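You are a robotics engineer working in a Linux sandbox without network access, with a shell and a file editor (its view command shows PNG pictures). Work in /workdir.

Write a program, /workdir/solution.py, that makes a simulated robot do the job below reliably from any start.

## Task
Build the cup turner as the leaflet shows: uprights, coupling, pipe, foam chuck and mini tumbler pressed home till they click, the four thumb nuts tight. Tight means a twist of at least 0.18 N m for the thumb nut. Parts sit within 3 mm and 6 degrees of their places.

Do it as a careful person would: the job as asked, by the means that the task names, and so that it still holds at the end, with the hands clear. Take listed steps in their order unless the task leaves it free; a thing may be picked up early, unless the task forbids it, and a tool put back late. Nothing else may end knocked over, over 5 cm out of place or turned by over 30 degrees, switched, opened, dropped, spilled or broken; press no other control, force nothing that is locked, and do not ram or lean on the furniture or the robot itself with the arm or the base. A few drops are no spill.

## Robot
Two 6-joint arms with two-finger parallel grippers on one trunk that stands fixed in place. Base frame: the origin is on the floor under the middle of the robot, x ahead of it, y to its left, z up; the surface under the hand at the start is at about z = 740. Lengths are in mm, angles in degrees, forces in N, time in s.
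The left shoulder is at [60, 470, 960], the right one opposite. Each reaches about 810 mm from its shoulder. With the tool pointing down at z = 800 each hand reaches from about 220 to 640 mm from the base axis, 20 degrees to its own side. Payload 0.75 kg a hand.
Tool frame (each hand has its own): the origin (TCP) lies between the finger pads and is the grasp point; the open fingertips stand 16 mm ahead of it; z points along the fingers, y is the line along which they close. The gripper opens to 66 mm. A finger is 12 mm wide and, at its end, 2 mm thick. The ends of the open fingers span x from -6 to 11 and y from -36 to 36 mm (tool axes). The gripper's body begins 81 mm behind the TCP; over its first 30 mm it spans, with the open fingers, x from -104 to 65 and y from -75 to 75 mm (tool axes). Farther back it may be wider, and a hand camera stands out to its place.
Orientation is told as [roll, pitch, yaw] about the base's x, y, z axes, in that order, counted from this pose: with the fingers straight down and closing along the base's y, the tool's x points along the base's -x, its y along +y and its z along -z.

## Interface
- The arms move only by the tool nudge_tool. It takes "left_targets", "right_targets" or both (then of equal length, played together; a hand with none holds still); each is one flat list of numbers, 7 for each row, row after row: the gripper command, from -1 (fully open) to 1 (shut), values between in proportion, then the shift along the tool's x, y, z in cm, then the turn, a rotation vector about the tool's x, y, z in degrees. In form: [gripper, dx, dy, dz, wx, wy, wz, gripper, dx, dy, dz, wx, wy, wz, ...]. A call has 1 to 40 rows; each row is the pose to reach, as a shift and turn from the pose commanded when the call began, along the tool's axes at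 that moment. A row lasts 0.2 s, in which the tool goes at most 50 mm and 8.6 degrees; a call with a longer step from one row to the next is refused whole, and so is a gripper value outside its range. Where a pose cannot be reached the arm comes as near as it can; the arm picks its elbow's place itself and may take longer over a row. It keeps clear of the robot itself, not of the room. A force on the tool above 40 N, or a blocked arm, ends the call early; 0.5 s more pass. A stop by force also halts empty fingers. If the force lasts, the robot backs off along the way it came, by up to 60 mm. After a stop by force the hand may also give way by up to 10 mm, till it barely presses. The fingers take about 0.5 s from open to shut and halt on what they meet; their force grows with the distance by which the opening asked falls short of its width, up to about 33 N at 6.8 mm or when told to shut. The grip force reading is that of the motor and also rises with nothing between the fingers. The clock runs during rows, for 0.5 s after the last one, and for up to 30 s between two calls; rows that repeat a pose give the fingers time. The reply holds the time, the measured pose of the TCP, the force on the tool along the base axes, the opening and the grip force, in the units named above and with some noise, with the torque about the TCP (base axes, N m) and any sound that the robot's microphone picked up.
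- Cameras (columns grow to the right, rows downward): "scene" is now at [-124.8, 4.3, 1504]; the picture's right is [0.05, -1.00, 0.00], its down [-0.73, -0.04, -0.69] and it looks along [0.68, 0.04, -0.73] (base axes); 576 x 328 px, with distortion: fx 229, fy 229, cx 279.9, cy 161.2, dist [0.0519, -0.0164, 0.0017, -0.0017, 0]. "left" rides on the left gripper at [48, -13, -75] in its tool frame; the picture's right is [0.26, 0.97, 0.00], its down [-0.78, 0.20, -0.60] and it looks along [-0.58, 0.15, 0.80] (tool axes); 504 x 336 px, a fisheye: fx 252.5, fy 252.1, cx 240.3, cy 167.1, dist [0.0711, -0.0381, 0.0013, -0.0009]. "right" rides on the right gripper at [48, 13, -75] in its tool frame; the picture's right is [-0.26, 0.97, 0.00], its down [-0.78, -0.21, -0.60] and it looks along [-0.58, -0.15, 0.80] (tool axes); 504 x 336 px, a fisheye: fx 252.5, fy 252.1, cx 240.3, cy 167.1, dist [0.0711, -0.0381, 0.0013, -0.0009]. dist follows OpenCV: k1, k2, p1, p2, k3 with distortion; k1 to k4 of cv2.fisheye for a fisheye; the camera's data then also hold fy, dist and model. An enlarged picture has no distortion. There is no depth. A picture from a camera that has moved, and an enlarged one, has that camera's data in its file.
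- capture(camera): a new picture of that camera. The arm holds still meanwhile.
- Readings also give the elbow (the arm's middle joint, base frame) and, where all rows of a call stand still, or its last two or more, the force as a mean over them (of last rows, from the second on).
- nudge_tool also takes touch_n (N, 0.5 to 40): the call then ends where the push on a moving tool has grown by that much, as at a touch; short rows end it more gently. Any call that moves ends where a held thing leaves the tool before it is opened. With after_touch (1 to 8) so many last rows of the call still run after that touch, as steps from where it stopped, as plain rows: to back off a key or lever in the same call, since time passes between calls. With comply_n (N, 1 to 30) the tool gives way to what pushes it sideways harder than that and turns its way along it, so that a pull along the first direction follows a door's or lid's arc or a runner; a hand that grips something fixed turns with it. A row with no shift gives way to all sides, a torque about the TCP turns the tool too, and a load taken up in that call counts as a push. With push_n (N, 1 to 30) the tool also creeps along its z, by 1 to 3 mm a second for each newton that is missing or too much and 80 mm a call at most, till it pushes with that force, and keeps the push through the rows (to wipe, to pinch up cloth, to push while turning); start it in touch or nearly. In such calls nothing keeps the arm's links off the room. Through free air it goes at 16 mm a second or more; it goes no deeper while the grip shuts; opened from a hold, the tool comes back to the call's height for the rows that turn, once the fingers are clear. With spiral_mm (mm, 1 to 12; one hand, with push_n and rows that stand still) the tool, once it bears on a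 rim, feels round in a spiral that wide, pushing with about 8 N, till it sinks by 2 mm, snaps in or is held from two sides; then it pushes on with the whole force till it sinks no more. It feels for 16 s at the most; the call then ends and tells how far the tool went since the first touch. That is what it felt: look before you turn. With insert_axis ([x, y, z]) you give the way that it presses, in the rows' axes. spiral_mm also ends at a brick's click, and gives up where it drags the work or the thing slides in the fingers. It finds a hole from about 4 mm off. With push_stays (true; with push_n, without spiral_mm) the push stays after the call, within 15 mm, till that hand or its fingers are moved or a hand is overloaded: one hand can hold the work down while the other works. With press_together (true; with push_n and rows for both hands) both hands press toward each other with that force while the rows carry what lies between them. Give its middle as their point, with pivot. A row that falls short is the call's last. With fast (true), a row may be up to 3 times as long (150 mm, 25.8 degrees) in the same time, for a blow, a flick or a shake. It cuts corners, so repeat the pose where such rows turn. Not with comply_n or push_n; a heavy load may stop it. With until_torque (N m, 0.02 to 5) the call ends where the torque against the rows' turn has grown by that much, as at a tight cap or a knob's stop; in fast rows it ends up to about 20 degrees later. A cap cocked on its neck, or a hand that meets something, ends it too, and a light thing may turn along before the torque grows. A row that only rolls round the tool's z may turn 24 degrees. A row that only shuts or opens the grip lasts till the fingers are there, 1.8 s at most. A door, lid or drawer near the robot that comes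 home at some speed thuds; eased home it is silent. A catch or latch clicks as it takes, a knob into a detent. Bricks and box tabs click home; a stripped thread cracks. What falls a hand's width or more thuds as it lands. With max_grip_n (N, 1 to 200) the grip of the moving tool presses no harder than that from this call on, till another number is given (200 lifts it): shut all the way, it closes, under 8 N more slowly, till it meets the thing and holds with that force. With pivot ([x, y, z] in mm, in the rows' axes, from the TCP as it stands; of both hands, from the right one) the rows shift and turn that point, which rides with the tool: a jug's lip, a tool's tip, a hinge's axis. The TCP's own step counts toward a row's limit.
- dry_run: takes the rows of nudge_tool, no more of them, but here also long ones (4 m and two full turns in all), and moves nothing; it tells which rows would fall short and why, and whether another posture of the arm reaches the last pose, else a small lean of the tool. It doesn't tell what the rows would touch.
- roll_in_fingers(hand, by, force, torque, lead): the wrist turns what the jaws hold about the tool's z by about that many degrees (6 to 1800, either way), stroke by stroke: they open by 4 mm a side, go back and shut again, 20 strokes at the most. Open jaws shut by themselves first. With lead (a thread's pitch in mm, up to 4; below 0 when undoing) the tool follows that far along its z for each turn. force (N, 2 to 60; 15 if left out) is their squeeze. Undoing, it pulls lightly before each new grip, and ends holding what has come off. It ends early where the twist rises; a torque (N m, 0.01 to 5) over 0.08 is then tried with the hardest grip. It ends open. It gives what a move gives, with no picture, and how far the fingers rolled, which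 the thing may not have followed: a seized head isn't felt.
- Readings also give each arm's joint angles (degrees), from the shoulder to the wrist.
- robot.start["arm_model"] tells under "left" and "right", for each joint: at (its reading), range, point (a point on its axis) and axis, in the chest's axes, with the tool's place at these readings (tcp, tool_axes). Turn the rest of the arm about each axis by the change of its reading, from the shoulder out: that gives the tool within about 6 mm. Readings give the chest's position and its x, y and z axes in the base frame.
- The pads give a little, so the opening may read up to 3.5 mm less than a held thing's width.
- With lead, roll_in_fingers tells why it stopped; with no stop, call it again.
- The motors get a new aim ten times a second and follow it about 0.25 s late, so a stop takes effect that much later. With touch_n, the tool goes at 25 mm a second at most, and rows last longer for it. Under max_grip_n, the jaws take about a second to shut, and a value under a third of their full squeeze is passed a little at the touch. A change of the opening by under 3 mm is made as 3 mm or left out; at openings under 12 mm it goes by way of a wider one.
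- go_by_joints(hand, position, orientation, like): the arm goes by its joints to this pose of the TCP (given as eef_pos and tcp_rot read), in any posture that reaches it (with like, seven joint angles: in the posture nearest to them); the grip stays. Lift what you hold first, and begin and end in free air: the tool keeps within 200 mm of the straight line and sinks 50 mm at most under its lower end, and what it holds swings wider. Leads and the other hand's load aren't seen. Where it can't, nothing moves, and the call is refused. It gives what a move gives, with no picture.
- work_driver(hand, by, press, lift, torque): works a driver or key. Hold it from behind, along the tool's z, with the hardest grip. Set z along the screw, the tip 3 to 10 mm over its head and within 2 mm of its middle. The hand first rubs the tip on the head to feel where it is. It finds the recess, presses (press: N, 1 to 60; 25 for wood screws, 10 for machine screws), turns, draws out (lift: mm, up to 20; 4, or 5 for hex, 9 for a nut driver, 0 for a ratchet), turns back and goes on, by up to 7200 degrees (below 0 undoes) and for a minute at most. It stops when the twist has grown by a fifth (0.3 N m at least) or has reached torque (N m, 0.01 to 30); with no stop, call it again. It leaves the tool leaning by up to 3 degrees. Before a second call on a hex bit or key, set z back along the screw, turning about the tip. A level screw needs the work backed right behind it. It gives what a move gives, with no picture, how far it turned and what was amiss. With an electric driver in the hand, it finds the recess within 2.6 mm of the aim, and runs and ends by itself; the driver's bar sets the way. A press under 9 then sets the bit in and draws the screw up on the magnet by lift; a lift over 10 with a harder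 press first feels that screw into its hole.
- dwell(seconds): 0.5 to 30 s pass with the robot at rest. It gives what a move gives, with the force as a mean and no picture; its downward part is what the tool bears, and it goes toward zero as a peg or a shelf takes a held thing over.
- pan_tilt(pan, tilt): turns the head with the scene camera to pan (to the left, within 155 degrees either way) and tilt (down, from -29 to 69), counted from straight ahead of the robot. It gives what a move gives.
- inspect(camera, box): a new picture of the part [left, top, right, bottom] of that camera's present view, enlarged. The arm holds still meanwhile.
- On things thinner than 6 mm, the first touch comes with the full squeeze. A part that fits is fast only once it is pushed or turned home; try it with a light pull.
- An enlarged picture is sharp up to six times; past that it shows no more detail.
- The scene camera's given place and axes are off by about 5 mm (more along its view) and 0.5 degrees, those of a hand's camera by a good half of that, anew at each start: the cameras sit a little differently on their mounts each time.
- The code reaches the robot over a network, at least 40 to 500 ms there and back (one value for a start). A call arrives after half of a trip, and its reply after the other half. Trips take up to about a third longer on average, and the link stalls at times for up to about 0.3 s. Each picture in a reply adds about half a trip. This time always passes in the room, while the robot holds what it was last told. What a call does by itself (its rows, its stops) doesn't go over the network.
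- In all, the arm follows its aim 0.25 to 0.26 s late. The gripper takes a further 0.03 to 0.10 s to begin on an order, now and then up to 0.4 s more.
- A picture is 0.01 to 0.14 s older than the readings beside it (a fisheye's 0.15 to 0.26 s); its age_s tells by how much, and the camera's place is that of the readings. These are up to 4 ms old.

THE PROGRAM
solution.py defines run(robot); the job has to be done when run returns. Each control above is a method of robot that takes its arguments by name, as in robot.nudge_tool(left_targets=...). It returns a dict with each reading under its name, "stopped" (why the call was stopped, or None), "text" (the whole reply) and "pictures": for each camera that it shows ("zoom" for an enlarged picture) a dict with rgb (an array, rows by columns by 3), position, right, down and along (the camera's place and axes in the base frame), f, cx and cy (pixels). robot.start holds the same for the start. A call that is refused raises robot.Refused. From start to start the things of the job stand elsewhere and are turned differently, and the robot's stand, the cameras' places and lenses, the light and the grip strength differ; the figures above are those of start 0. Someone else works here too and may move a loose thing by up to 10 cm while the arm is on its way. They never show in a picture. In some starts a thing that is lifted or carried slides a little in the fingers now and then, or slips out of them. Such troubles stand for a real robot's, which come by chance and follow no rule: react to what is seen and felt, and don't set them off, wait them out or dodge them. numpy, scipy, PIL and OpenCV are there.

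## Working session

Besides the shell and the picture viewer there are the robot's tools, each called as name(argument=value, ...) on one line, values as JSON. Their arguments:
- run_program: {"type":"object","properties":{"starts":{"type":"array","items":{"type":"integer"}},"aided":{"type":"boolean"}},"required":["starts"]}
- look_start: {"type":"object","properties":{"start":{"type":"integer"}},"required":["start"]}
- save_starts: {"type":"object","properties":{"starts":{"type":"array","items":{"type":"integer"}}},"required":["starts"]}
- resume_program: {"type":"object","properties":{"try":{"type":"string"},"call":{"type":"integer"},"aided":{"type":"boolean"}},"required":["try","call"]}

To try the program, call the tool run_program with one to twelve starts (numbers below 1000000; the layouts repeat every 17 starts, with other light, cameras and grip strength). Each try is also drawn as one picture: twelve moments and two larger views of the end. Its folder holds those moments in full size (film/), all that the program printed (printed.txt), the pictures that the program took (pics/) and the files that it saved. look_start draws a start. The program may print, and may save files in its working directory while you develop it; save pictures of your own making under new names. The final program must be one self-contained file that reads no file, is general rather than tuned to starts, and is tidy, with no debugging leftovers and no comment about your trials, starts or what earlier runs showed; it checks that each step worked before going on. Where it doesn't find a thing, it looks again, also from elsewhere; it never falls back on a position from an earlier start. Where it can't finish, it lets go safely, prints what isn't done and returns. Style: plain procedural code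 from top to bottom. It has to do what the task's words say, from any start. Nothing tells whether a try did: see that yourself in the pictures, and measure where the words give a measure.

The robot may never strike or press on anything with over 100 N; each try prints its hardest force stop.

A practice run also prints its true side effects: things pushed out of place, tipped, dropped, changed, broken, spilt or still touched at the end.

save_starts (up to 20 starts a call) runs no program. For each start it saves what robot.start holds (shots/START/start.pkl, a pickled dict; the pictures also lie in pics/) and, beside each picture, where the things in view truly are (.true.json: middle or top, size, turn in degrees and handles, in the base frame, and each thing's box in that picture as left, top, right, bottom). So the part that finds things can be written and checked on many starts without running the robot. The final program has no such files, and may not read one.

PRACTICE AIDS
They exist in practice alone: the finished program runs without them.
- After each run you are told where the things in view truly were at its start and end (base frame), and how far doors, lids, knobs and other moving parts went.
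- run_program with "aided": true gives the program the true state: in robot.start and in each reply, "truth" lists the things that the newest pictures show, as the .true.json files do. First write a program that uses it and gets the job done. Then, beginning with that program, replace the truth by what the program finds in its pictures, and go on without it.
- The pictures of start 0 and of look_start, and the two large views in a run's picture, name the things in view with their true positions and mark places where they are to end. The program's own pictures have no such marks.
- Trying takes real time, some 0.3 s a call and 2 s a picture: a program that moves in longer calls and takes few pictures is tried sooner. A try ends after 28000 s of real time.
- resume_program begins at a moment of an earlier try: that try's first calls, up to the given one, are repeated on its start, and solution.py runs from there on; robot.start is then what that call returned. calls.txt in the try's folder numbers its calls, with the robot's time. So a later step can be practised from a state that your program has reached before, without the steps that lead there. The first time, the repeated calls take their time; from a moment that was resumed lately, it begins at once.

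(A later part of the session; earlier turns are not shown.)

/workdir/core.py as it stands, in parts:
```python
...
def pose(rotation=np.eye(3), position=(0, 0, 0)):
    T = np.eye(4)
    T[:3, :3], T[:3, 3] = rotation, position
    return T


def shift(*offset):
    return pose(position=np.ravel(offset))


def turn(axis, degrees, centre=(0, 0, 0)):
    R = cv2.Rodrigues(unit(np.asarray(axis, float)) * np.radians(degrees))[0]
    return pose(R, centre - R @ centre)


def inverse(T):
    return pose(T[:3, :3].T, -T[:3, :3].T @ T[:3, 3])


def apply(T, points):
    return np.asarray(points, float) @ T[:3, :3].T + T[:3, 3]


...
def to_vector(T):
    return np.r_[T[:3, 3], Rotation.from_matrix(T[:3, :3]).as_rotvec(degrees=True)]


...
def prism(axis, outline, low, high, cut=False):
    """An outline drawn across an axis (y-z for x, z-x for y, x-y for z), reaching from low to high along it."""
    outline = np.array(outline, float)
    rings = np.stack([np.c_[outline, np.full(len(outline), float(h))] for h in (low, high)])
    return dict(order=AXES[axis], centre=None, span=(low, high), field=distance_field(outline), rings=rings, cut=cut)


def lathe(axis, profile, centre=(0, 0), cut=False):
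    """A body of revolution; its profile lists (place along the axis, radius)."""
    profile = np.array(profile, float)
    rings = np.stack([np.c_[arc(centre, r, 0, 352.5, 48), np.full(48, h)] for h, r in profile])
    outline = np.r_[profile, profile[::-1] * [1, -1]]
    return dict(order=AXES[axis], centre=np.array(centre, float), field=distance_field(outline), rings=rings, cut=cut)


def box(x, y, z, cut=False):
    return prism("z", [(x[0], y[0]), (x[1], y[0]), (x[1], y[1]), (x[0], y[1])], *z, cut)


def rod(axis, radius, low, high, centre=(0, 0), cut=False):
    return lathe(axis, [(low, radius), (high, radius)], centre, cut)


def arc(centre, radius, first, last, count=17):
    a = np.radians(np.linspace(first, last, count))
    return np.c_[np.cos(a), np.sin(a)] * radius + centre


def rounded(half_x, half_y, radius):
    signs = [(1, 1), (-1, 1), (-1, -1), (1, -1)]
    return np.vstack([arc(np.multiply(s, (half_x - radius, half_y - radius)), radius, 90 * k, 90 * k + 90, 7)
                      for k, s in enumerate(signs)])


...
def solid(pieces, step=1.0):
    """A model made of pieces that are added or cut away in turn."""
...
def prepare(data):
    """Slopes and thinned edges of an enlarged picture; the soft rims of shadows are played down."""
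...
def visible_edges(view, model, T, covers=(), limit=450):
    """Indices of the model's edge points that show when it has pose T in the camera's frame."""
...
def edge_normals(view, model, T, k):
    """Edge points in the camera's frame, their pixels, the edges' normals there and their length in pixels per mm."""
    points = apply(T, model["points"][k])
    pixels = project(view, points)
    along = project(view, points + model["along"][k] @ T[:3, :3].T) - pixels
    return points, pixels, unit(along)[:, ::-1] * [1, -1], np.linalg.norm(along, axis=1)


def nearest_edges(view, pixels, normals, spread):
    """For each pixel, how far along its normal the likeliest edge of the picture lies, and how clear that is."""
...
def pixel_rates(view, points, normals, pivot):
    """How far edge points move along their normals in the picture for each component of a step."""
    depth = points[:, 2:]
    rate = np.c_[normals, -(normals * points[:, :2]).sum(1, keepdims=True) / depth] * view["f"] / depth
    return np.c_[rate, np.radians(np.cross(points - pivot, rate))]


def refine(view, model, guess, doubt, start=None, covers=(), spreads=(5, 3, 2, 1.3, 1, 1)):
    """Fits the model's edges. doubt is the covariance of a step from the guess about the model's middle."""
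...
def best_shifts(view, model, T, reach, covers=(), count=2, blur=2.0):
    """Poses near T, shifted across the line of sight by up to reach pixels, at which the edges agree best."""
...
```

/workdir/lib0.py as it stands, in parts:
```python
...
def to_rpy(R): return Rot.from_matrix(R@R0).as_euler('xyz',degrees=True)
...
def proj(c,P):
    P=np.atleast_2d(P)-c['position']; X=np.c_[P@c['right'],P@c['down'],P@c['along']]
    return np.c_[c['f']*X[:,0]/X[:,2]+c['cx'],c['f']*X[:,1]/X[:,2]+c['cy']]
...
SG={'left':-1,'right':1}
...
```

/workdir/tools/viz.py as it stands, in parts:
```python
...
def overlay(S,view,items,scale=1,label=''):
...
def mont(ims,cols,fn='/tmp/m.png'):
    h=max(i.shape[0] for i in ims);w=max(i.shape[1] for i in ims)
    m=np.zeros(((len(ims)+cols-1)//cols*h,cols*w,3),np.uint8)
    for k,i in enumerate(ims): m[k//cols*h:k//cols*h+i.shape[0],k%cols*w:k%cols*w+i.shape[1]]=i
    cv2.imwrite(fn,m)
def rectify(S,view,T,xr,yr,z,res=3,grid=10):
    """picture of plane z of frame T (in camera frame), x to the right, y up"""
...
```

View /tmp/m.png

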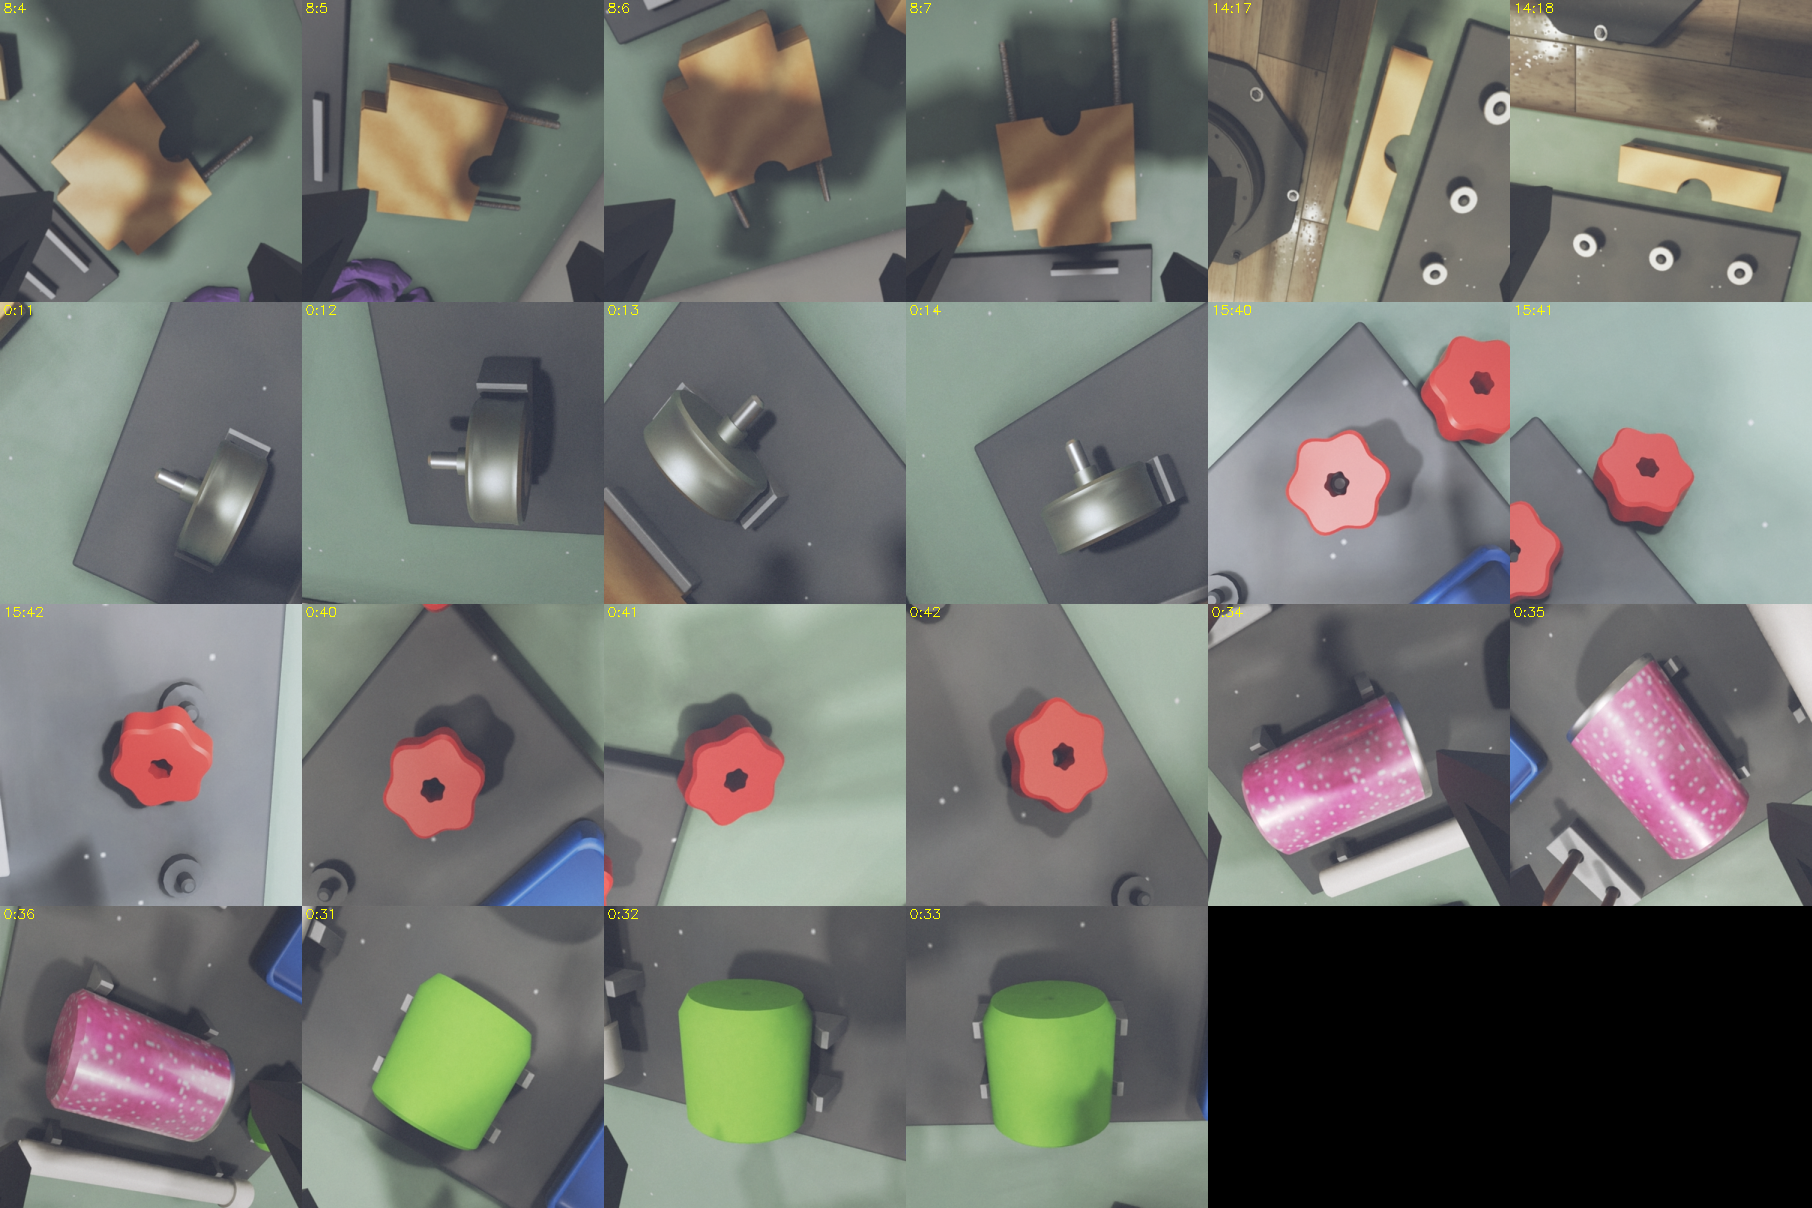

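```bash
cd /workdir; python3 - <<'E'
import json,glob,pickle
seen={}
for f in glob.glob('shots/*/pics/*.true.json'):
    for t in json.load(open(f))['things']: seen.setdefault(t['name'],t)
for f in glob.glob('runs/00[45]*/data.pkl'):
    for r in pickle.load(open(f,'rb')):
        for t in r['truth']: seen.setdefault(t['name'],t)
for f in glob.glob('runs/008*/data.pkl'):
    for d in pickle.load(open(f,'rb')):
        for t in d['r'].get('truth',[]): seen.setdefault(t['name'],t)
for k,t in seen.items(): print(k,t['size'],t['centre'],t['yaw'],t['tilt'])
E
cat > tools/pm.py <<'E'
import sys; sys.path[:0]=['/workdir','/workdir/tools']
from core import *
def upright(t,H,ten,r,sy,top,tw=30,pocket=None):
    o=np.r_[[(-tw+2,-ten),(tw-2,-ten),(tw,-ten+2),(tw,0),(50,0),(50,H)],arc((0,H),r,0,-180),[(-50,H),(-50,0),(-tw,0),(-tw,-ten+2)]]
    P=[prism('x',o,-t,t)]
    if pocket: P.append(prism('x',np.r_[arc((0,H),pocket[0],0,-180),[(-pocket[0],H+3),(pocket[0],H+3)]],-pocket[1],pocket[1],True))
    return P+[lathe('z',[(H,3),(top-1,3),(top,2.2)],(0,s*sy)) for s in(-1,1)]
def clamp(t,h,r,z0,sy,hr):
    a=np.degrees(np.arcsin(-z0/r))
    o=np.r_[[(50,0),(50,h),(-50,h),(-50,0)],arc((0,z0),r,180-a,a)]
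    return [prism('x',o,-t,t)]+[rod('z',hr,0,h,(0,s*sy),True) for s in(-1,1)]
def star(R,a):
    t=np.radians(np.arange(0,360,5)); r=R-a+a*np.cos(6*t); return np.c_[r*np.cos(t),r*np.sin(t)]
M=dict(
 base=(dict(H=22,m0=-141.4,m1=-108.6,p0=-18.4,p1=2.4,w=30.4,hx=-66,hy=48,hr=4.5,c=85,e0=56.5,e1=60.5,ew=21,s0=30,s1=34,sl=39),
   lambda p:[box((-160,160),(-65,65),(0,p.H)),box((p.m0,p.m1),(-p.w,p.w),(0,p.H),True),box((p.p0,p.p1),(-p.w,p.w),(0,p.H),True)]+[rod('z',p.hr,4,p.H,(p.hx,s*p.hy),True) for s in(-1,1)]+
   [box(sorted((p.c+s*p.e0,p.c+s*p.e1)),(-p.ew,p.ew),(p.H,26)) for s in(-1,1)]+[box((p.c-p.sl,p.c+p.sl),sorted((s*p.s0,s*p.s1)),(p.H,26)) for s in(-1,1)]),
 mupright=(dict(H=72,ten=20,r=14,sy=38,pr=25.4,pt=11,tw=30),lambda p:upright(16,p.H,p.ten,p.r,p.sy,149-p.ten,p.tw,(p.pr,p.pt))),
 pupright=(dict(H=72,ten=20,r=11,sy=38,tw=30),lambda p:upright(10,p.H,p.ten,p.r,p.sy,135-p.ten,p.tw)),
 mclamp=(dict(r=25,z0=-0.5,sy=38,hr=3.8),lambda p:clamp(16,36,p.r,p.z0,p.sy,p.hr)),
 pclamp=(dict(r=11,z0=-0.5,sy=38,hr=3.8),lambda p:clamp(10,22,p.r,p.z0,p.sy,p.hr)),
 motor=(dict(L=21,c=1,b=7,br=5,sr=3.5),lambda p:[lathe('x',[(0,25-p.c),(p.c,25),(p.L-p.c,25),(p.L,25-p.c),(p.L,p.br),(p.L+p.b,p.br),(p.L+p.b,p.sr),(41,p.sr),(42,p.sr-1)])]),
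 coupling=(dict(L=32,a=19,R=9,r=7.5,h=3.8),lambda p:[lathe('x',[(0,p.R-.5),(.5,p.R),(p.a,p.R),(p.a,p.r),(p.L-2,p.r),(p.L,p.r-1.2)]),rod('x',p.h,0,14,cut=True)]),
 washer=(dict(R=8.2,r=3.6),lambda p:[rod('z',p.R,0,3),rod('z',p.r,0,3,cut=True)]),
 nut=(dict(R=15.5,a=1.4,b=6,br=8,h=3),lambda p:[prism('z',star(p.R,p.a),p.b,16),rod('z',p.br,0,p.b),rod('z',p.h,0,16,cut=True)]),
 pan=(dict(r=6,w=2),lambda p:[prism('z',rounded(55,28,p.r),0,18),prism('z',rounded(55-p.w,28-p.w,p.r-p.w),2,18,True)]),
 peg=(dict(c=1),lambda p:[lathe('z',[(0,4-p.c),(p.c,4),(70-p.c,4),(70,4-p.c)])]),
 foam=(dict(L=44,R=22,c=5,d=2.5,h=10.7),lambda p:[lathe('x',[(0,p.R),(p.L-p.c,p.R),(p.L,p.R-p.d)]),rod('x',p.h,0,30,cut=True)]),
 tumbler=(dict(L=80,R=26,c=3,d=3,h=22,b=4),lambda p:[lathe('x',[(0,p.R-.5),(p.b,p.R),(p.L-p.c,p.R),(p.L,p.R-p.d)]),rod('x',p.h,0,60,cut=True)]),
 pipe=(dict(L=170,R=13,a=18,r=10.7,h=8),lambda p:[lathe('x',[(0,p.R),(p.a,p.R),(p.a,p.r),(p.L-1,p.r),(p.L,p.r-1)]),rod('x',p.h,0,p.L,cut=True)]),
)
from types import SimpleNamespace as NS
def build(n,p=None): return solid(M[n][1](NS(**(p or M[n][0]))),{'base':1.5,'nut':.5,'washer':.4,'coupling':.5}.get(n,1))
E
cat > tools/fitdim.py <<'E'
from pm import *
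import pickle,viz,os,json
N=dict(base='turner base',mupright='motor upright',pupright='pipe upright',mclamp='motor clamp',pclamp='pipe clamp',motor='gear motor',pan='drip pan',peg='cord peg',nut='thumb nut')
def seeds(d,m):
    n=d['name']; T={t['name']:t for t in d['truth']}; t=T.get(N.get(n)); c=d['c']
    if n in('base','mupright','pupright','mclamp','pclamp','pan'):
        c=t['centre']
        R=[turn(Z,t['yaw'])] if t['tilt']<30 else [turn(Z,a)@turn(Y,90) for a in range(0,360,10)]
    elif n in('motor','coupling'): R=[turn(Z,T['drip pan']['yaw']*0+T['pipe upright']['yaw'])]
    elif n in('foam','tumbler','pipe'): R=[turn(Z,T['drip pan']['yaw'])]
    elif n=='nut': R=[turn(Z,a) for a in range(0,60,10)]
    else: R=[np.eye(4)]
    return [shift(c)@r@shift(-m['middle']) for r in R]
def initial(n,m):
    out=[]
    for s in (0,8,14,15):
        for i,d in enumerate(pickle.load(open(f'runs/008_start{s}/data.pkl','rb'))):
            if d['name']!=n: continue
            v=prepare(d['pics'][0]); C=[]
            for W in seeds(d,m):
                T=inverse(v['camera'])@W
                for sc in (.92,.96,1,1.04):
                    T2=shift(apply(T,m['middle'])*(sc-1))@T
                    C+=[(a,b,T) for a,b in best_shifts(v,m,T2,min(v['f']*.13,150),blur=3.)]
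            C.sort(key=lambda c:-c[0])
            F=[refine(v,m,T,np.diag([15,15,15,3,3,3 if n!='nut' else 10])**2.,b) for a,b,T in C[:5]]
            if F: out.append((f'{s}:{i}',v,max(F,key=lambda f:f['score']),d))
    return out
if __name__=='__main__':
  for n in sys.argv[1:]:
    p=dict(M[n][0]); m=build(n); V=initial(n,m)
    print(n,'scores',[round(f['score'],2) for _,_,f,_ in V])
    V=sorted(V,key=lambda x:-x[2]['score'])[:9]
    def ev(p,sp=(1.5,1,1)):
        m=build(n,p); F=[refine(v,m,f['pose'],np.diag([3,3,5,1.5,1.5,1.5])**2.,spreads=sp) for _,v,f,_ in V]
        return np.mean([f['score'] for f in F]),F
    for steps in ((-4,-2,-1,1,2,4),(-1,-.5,.5,1),(-.25,.25)):
        for k in p:
            best,F=ev(p); p0=p[k]
            for s in steps:
                if abs(s)>abs(p0)*.4 and k not in('z0','p1'): continue
                if k=='z0' and p0+s>0: continue
                sc,F2=ev({**p,k:p0+s})
                if sc>best+.001: best,F,p[k]=sc,F2,p0+s
            V=[(a,v,f,d) for (a,v,_,d),f in zip(V,F)]
    print(n,round(best,3),{k:round(x,2) for k,x in p.items()},flush=True)
    m=build(n,p); import core
    viz.mont([viz.overlay(core,v,[(m,f['pose'])],1,a+' %.2f'%f['score']) for a,v,f,d in V[:3]],3,f'/tmp/fit_{n}.png')
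E
export OMP_NUM_THREADS=1 OPENBLAS_NUM_THREADS=1; (time python3 tools/fitdim.py base mclamp pclamp motor coupling washer nut) > /tmp/f1.txt 2>&1 &
python3 tools/fitdim.py mupright pupright pan peg foam tumbler pipe > /tmp/f2.txt 2>&1; wait; cat /tmp/f1.txt /tmp/f2.txt
```

```text
turner base [320.0, 130.0, 26.0] [449.0, -3.0, 753.0] -13.0 0
motor clamp [32.0, 100.0, 36.0] [415.0, 440.0, 767.0] -90.0 0
thick washer [17.0, 16.0, 3.0] [323.0, 441.0, 760.0] 90.0 0
pipe clamp [20.0, 100.0, 22.0] [418.0, 389.0, 760.0] -96.0 0
gear motor [50.0, 50.0, 42.0] [535.0, 291.0, 777.0] 179.0 90
drip pan [110.0, 56.0, 18.0] [397.0, -265.0, 758.0] -91.0 0
cord peg [8.0, 8.0, 70.0] [395.0, -371.0, 786.0] 89.0 0
motor upright [32.0, 100.0, 149.0] [535.0, 440.0, 823.0] -90.0 0
thumb nut [27.0, 31.0, 16.0] [328.0, -232.0, 762.0] 89.0 0
pipe upright [20.0, 100.0, 135.0] [535.0, 368.0, 816.0] -90.0 0
brass coupling [18.0, 18.0, 32.0] [565.0, 392.0, 770.0] 179.0 90
base scores [0.18, 0.23, 0.14, 0.38, 0.66, 0.61, 0.7, 0.5, 0.27, 0.2, 0.5, 0.71, 0.44, 0.62, 0.37, 0.33, 0.32, 0.24, 0.69, 0.48, 0.54, 0.67, 0.42, 0.5, 0.59, 0.59, 0.59, 0.6]
base 0.781 {'H': 20.75, 'm0': -141.4, 'm1': -108.6, 'p0': -18.4, 'p1': 2.4, 'w': 30.4, 'hx': -65.75, 'hy': 48, 'hr': 4.0, 'c': 85, 'e0': 60.5, 'e1': 60.5, 'ew': 21, 's0': 34, 's1': 34, 'sl': 39}
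mclamp scores [0.43, 0.41, 0.65, 0.43, 0.72, 0.67, 0.79, 0.66]
mclamp 0.757 {'r': 26, 'z0': -0.5, 'sy': 40, 'hr': 3.8}
pclamp scores [0.52, 0.72, 0.33, 0.35, 0.59, 0.35, 0.84, 0.82]
pclamp 0.644 {'r': 11.5, 'z0': -0.25, 'sy': 40, 'hr': 3.8}
motor scores [0.36, 0.29, 0.26, 0.33, 0.36, 0.37, 0.4, 0.5, 0.39, 0.53, 0.46, 0.46, 0.47, 0.46, 0.56, 0.54]
motor 0.504 {'L': 21, 'c': 1, 'b': 7.25, 'br': 3.5, 'sr': 3.5}
coupling scores [0.34, 0.15, 0.42, 0.39, 0.53, 0.42, 0.53, 0.48, 0.51, 0.56, 0.56, 0.54]
coupling 0.554 {'L': 32, 'a': 20, 'R': 9, 'r': 7.5, 'h': 1.55}
washer scores [0.63, 0.64, 0.6, 0.68, 0.65, 0.63, 0.67, 0.57]
washer 0.649 {'R': 8.2, 'r': 4.1}
nut scores [0.63, 0.53, 0.61, 0.52, 0.51, 0.19, 0.53, 0.51, 0.47, 0.66, 0.34, 0.32]
nut 0.688 {'R': 15.75, 'a': 1.15, 'b': 7.25, 'br': 5, 'h': 1.25}

real	1m38.316s
user	1m36.538s
sys	0m0.992s
mupright scores [0.23, 0.3, 0.34, 0.21, 0.32, 0.35, 0.27, 0.27, 0.43, 0.36, 0.36, 0.36, 0.58, 0.57, 0.49, 0.42]
mupright 0.52 {'H': 73, 'ten': 22, 'r': 14, 'sy': 39.75, 'pr': 24.65, 'pt': 11, 'tw': 30}
pupright scores [0.27, 0.17, 0.39, 0.33, 0.44, 0.28, 0.44, 0.49, 0.48, 0.65, 0.38, 0.58]
pupright 0.605 {'H': 74, 'ten': 21.25, 'r': 11.25, 'sy': 39.75, 'tw': 34}
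pan scores [0.52, 0.34, 0.65, 0.54, 0.41, 0.48, 0.55, 0.66]
pan 0.558 {'r': 5, 'w': 2}
peg scores [0.64, 0.69, 0.63, 0.69, 0.61, 0.63, 0.79, 0.79]
peg 0.683 {'c': 1}
foam scores [0.74, 0.66, 0.63, 0.59, 0.5, 0.5, 0.56, 0.62, 0.58, 0.62, 0.77, 0.69]
foam 0.719 {'L': 44, 'R': 22, 'c': 6, 'd': 3.5, 'h': 13.2}
tumbler scores [0.74, 0.74, 0.68, 0.45, 0.49, 0.68, 0.62, 0.65, 0.55, 0.82, 0.56, 0.79]
tumbler 0.724 {'L': 79.75, 'R': 26, 'c': 3, 'd': 3, 'h': 20.5, 'b': 1.75}
pipe scores [0.62, 0.7, 0.7, 0.67, 0.55, 0.5, 0.73, 0.61, 0.41, 0.81, 0.76, 0.69]
pipe 0.744 {'L': 169.5, 'R': 10.75, 'a': 17.5, 'r': 10.95, 'h': 7.5}
```

```bash
cd /workdir
python3 - <<'E'
import cv2,numpy as np
ims=[cv2.imread(f'/tmp/fit_{n}.png') for n in 'base mupright pupright'.split()]
cv2.imwrite('/tmp/m.png',np.vstack(ims))
E
```

```text
(no output)
```

View /tmp/m.png

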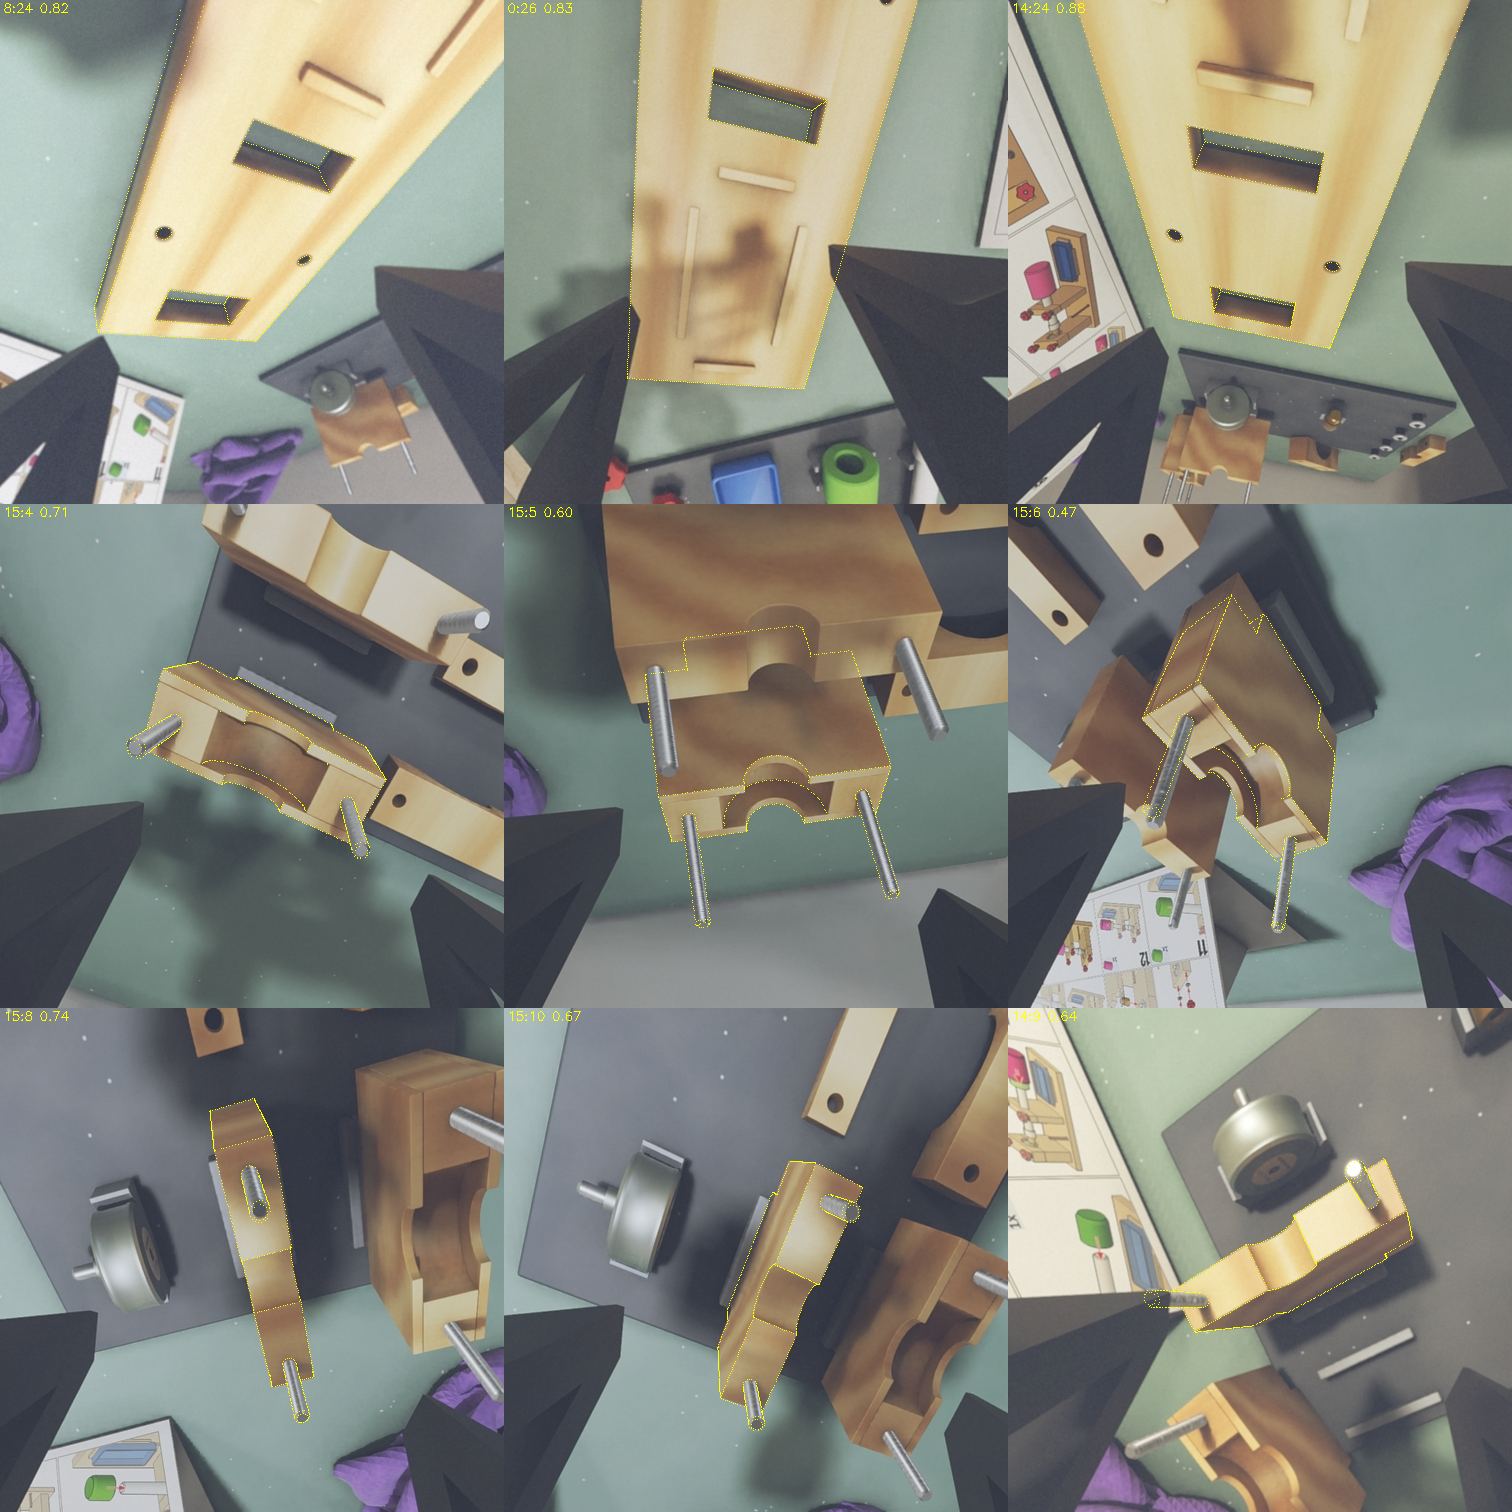

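```bash
cd /workdir; cat > solution.py <<'E'
import sys; sys.path.insert(0,'/workdir')
from lib0 import *
def run(robot):
    out=[]
    robot.go_by_joints(hand='left',position=[220,430,1100],orientation=[0,0,0])
    robot.pan_tilt(pan=0,tilt=50)
    c=robot.capture(camera='scene')['pictures']['scene']
    p=c['position']+c['along']*600
    h='right'
    for k,(g,yv) in enumerate(((-1,c['along']),(-1,c['down']),(1,c['down']),(1,c['along']))):
        z=-c['right']; R=np.c_[np.cross(yv,z),yv,z]
        r=robot.go_by_joints(hand=h,position=list(p+z*40),orientation=list(to_rpy(R)))
        r=robot.nudge_tool(right_targets=[g,0,0,0,0,0,0])
        uv=proj(c,p-z*40)[0]
        out.append(dict(name='side',h=h,r=r,pics=[robot.inspect(camera='scene',box=[int(v) for v in (*(uv-[85,50]),*(uv+[85,50]))])['pictures']['zoom']]))
    robot.go_by_joints(hand='right',position=[220,-430,1100],orientation=[0,0,0])
    for h,p in (('left',[380,170,880]),('right',[330,-50,880])):
        robot.go_by_joints(hand=h,position=p,orientation=[0,0,0])
        for g in (-1,-0.4,0.2,0.7):
            r=robot.nudge_tool(**{h+'_targets':[g,0,0,0,0,0,0]})
            out.append(dict(name='fing',h=h,r=r,pics=[robot.inspect(camera=h,box=[60,30,440,330])['pictures']['zoom']]))
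        robot.go_by_joints(hand=h,position=[220,-SG[h]*430,1100],orientation=[0,0,0])
    pickle.dump(out,open('data.pkl','wb'))
E
cat > tools/fitdim2.py <<'E'
from fitdim import *
from scipy.spatial import cKDTree
import core
def feat(m): return np.c_[m['points'],m['along']*8,m['left']*4,m['right']*4]
def lsq(n,p,V,fixed=(),rounds=(3,2,1.5,1,1,1)):
    keys=[k for k in p if k not in fixed]
    for sp in rounds:
        m=build(n,p); disp=[]
        for k in keys:
            m2=build(n,{**p,k:p[k]-.2}); d,j=cKDTree(feat(m2)).query(feat(m))
            v=m2['points'][j]-m['points']; v-=m['along']*(v*m['along']).sum(1)[:,None]
            v[(np.linalg.norm(v,axis=1)>.45)|(d>2)]=0; disp.append(-v/.2)
        disp=np.stack(disp,2); H=np.eye(len(keys))*1.; g=np.zeros(len(keys)); V2=[]
        for a,v,f,d in V:
            f=refine(v,m,f['pose'],np.diag([3,3,8,2,2,2])**2.,spreads=(sp,sp)); T=f['pose']; V2.append((a,v,f,d))
            k=visible_edges(v,m,T); P,px,nm,L=edge_normals(v,m,T,k); gap,cl=nearest_edges(v,px,nm,sp*1.5)
            J=pixel_rates(v,P,nm,apply(T,m['middle'])); Jp=np.einsum('ni,nik->nk',J[:,:3]@T[:3,:3],disp[k])
            w=cl*np.minimum(L/L.mean(),2)/(1+(gap/sp)**2)**2; A=np.c_[J,Jp]
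            HH=A.T@(A*w[:,None]); gg=A.T@(w*gap); Pp=HH[:6,:6]+np.diag([.1,.1,.1,.3,.3,.3])
            K=np.linalg.solve(Pp,HH[:6,6:]); H+=HH[6:,6:]-HH[:6,6:].T@K; g+=gg[6:]-K.T@gg[:6]
        st=np.linalg.solve(H,g); V=V2
        for k,s in zip(keys,st): p[k]+=np.clip(s*1.4,-1,1)
        if 'z0' in p: p['z0']=min(p['z0'],-.01)
    sd=np.sqrt(np.diag(np.linalg.inv(H)))
    print(n,'%.2f'%np.mean([f['score'] for _,_,f,_ in V]),' '.join(f'{k}={p[k]:.2f}({s:.2f})' for k,s in zip(keys,sd)),flush=True)
    return V
START=dict(base=dict(H=20),mupright=dict(H=73,ten=21,sy=40),pupright=dict(H=74,ten=21,sy=40),mclamp=dict(r=26,sy=40),pclamp=dict(r=11.5,sy=40),coupling=dict(a=20),washer=dict(r=3.8),pan=dict(r=5),foam=dict(c=6,d=3.5),nut=dict(b=7,a=1.3))
FIX=dict(motor=(),foam=('R',),tumbler=('R',),pipe=('L',),coupling=('L',),washer=('R',),nut=('R',))
if __name__=='__main__':
  for n in sys.argv[1:]:
    p={**M[n][0],**START.get(n,{})}; V=initial(n,build(n,p)); V=sorted(V,key=lambda x:-x[2]['score'])[:max(6,len(V)*2//3)]
    V=lsq(n,p,V,FIX.get(n,()))
    m=build(n,p)
    viz.mont([viz.overlay(core,v,[(m,f['pose'])],1,a+' %.2f'%f['score']) for a,v,f,d in V[:4]],4,f'/tmp/fit_{n}.png')
E
export OMP_NUM_THREADS=1 OPENBLAS_NUM_THREADS=1; python3 tools/fitdim2.py base mclamp pclamp motor coupling washer nut > /tmp/f1.txt 2>&1 &
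python3 tools/fitdim2.py mupright pupright pan peg foam tumbler pipe > /tmp/f2.txt 2>&1; wait; cat /tmp/f1.txt /tmp/f2.txt
python3 - <<'E'
import cv2,numpy as np
ims=[cv2.imread(f'/tmp/fit_{n}.png')[:,:504*2] for n in 'motor coupling washer nut pan pipe'.split()]
cv2.imwrite('/tmp/m.png',np.vstack([np.hstack(ims[i:i+2]) for i in (0,2,4)]))
E
```

```text
base 0.68 H=21.47(0.04) m0=-141.38(0.09) m1=-108.68(0.10) p0=-18.33(0.08) p1=2.55(0.08) w=30.33(0.03) hx=-65.51(0.11) hy=47.92(0.08) hr=3.98(0.05) c=85.09(0.06) e0=56.82(0.04) e1=61.82(0.05) ew=21.63(0.06) s0=29.89(0.02) s1=35.11(0.03) sl=39.58(0.08)
mclamp 0.85 r=25.67(0.12) z0=-0.01(0.19) sy=39.94(0.03) hr=3.74(0.02)
pclamp 0.70 r=11.32(0.23) z0=-0.01(0.32) sy=39.98(0.04) hr=3.78(0.02)
motor 0.53 L=21.84(0.02) c=1.64(0.01) b=7.16(0.04) br=4.88(0.04) sr=3.43(0.02)
coupling 0.57 a=19.98(0.02) R=9.04(0.01) r=7.57(0.01) h=4.69(0.16)
washer 0.65 r=3.85(0.01)
nut 0.76 a=1.24(0.01) b=7.67(0.03) br=7.96(0.06) h=3.15(0.02)
mupright 0.57 H=77.83(0.22) ten=16.43(0.23) r=14.11(0.04) sy=40.01(0.03) pr=25.72(0.10) pt=11.67(0.07) tw=30.30(0.08)
pupright 0.62 H=76.18(0.35) ten=19.32(0.39) r=11.22(0.03) sy=40.07(0.04) tw=28.86(0.29)
pan 0.58 r=4.64(0.14) w=1.71(0.02)
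peg 0.71 c=0.96(0.03)
foam 0.76 L=44.00(0.03) c=6.01(0.07) d=3.41(0.03) h=13.41(0.10)
tumbler 0.64 L=79.76(0.04) c=2.95(0.03) d=3.04(0.05) h=25.45(0.05) b=1.38(0.32)
pipe 0.71 R=13.37(0.05) a=19.01(0.09) r=10.76(0.03) h=9.36(0.09)
```

run_program(starts=[4])

```text
start 4: the program ran to its end; ended at 35 s after 36 calls; force stops 0; side effects: none; picture: runs/009_start4/film.png
truly, at the start (base frame, mm): turner base middle [539.0, 2.0, 753.0], turned 104.0 degrees; motor clamp middle [461.0, 403.0, 767.0], turned -90.0 degrees; thick washer middle [369.0, 404.0, 760.0], turned 90.0 degrees; thick washer middle [369.0, 350.0, 760.0], turned 90.0 degrees; pipe clamp middle [461.0, 331.0, 760.0], turned -90.0 degrees; thick washer middle [369.0, 296.0, 760.0], turned 90.0 degrees; thick washer middle [369.0, 242.0, 760.0], turned 90.0 degrees; gear motor middle [581.0, 255.0, 777.0], turned 179.0 degrees; drip pan middle [466.0, -307.0, 758.0], turned -100.0 degrees; cord peg middle [449.0, -411.0, 786.0], turned 80.0 degrees; cord peg middle [443.0, -447.0, 786.0], turned 80.0 degrees; motor upright middle [581.0, 404.0, 823.0], turned -90.0 degrees; thumb nut middle [402.0, -265.0, 762.0], turned 80.0 degrees; thumb nut middle [393.0, -318.0, 762.0], turned 80.0 degrees; pipe upright middle [581.0, 332.0, 816.0], turned -90.0 degrees; thumb nut middle [384.0, -371.0, 762.0], turned 80.0 degrees
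truly, at the end (base frame, mm): turner base middle [539.0, 2.0, 753.0], turned 104.0 degrees; motor clamp middle [461.0, 403.0, 767.0], turned -90.0 degrees; thick washer middle [369.0, 404.0, 760.0], turned 90.0 degrees; thick washer middle [369.0, 350.0, 760.0], turned 90.0 degrees; pipe clamp middle [461.0, 331.0, 760.0], turned -90.0 degrees; thick washer middle [369.0, 296.0, 760.0], turned 90.0 degrees; thick washer middle [369.0, 242.0, 760.0], turned 90.0 degrees; gear motor middle [581.0, 255.0, 777.0], turned 179.0 degrees; drip pan middle [466.0, -307.0, 758.0], turned -100.0 degrees; cord peg middle [449.0, -411.0, 786.0], turned 80.0 degrees; cord peg middle [443.0, -447.0, 786.0], turned 80.0 degrees; motor upright middle [581.0, 404.0, 823.0], turned -90.0 degrees; thumb nut middle [402.0, -265.0, 762.0], turned 80.0 degrees; thumb nut middle [393.0, -318.0, 762.0], turned 80.0 degrees; pipe upright middle [581.0, 332.0, 816.0], turned -90.0 degrees; thumb nut middle [384.0, -371.0, 762.0], turned 80.0 degrees
```

View /tmp/m.png

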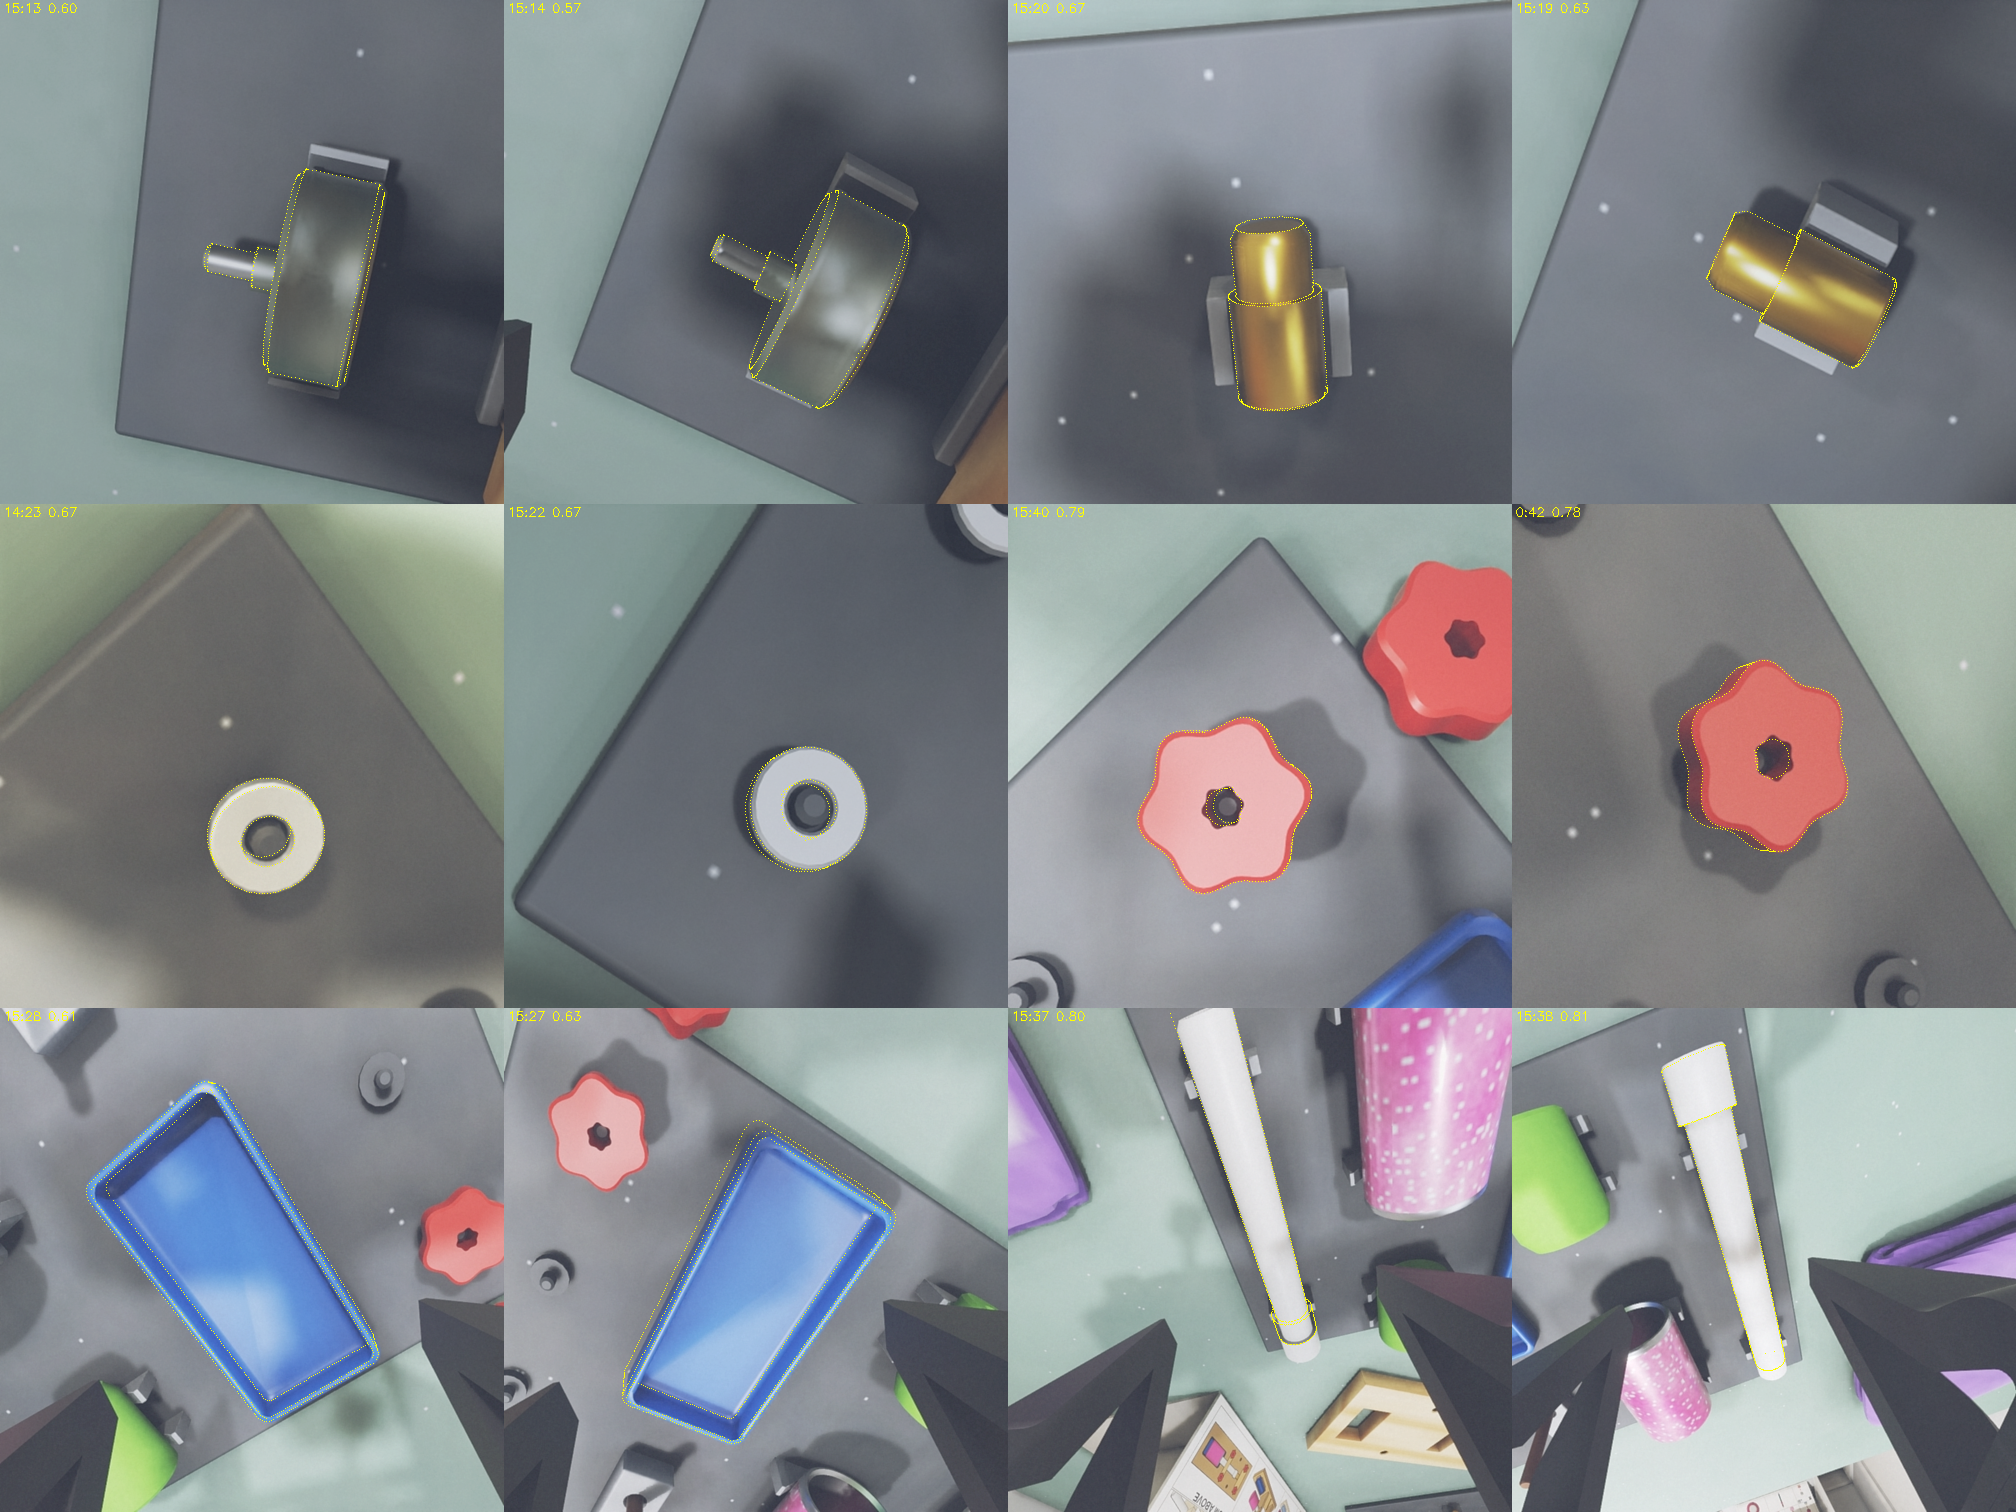

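```bash
cd /workdir
python3 - <<'E'
import sys; sys.path[:0]=['/workdir','/workdir/tools']
import core as S, pickle, numpy as np, viz, lib0
from core import *
D=pickle.load(open('runs/009_start4/data.pkl','rb'))
ims=[]
for k,d in enumerate(D[:4]):
    v=prepare(d['pics'][0]); v['rgb']=(255*(v['rgb']/255.)**.7).astype(np.uint8); T=inverse(v['camera'])@lib0.pose(d['r'],'right')
    # plane axes: x_plot = tool z, y_plot = tool x or y
    A=pose(np.c_[Z,X,Y]) if k in(0,3) else pose(np.c_[Z,Y,-X])
    ims.append(viz.rectify(S,v,T@A,(-220,40),(-115,115),0,2.6,10))
viz.mont(ims[:3],3)
ims=[]
for s,(x,y,a) in ((2,(397,-200,0)),(10,(399,-200,0))):
    D=pickle.load(open(f'runs/00{4 if s<9 else 5}_start{s}/data.pkl','rb'))
    v=prepare(D[3]['pictures']['zoom'])
    m=solid([prism('z',rounded(55,28,5),17,18),prism('z',rounded(53,26,3),16,19,True)],1)
    T=inverse(v['camera'])@shift(x,y,749)@turn(Z,-90)
    c=best_shifts(v,m,T,30)
    f=refine(v,m,T,np.diag([8,8,8,.3,.3,.3])**2,c[0][1]); print(f['score'],to_vector(v['camera']@f['pose']))
    ims.append(viz.rectify(S,v,f['pose'],(-80,190),(-120,210),0 if s==2 else 24,2.8))
viz.mont(ims,2,'/tmp/m2.png')
E
```

```text
0.7974543675970481 [ 4.04185348e+02 -2.13115833e+02  7.38198065e+02  8.22607471e-02
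  1.92984137e-01 -9.01152511e+01]
0.8103151883742551 [ 4.12949232e+02 -2.10695538e+02  7.39887171e+02  5.53161811e-02
  1.17719767e-01 -8.99379671e+01]
```

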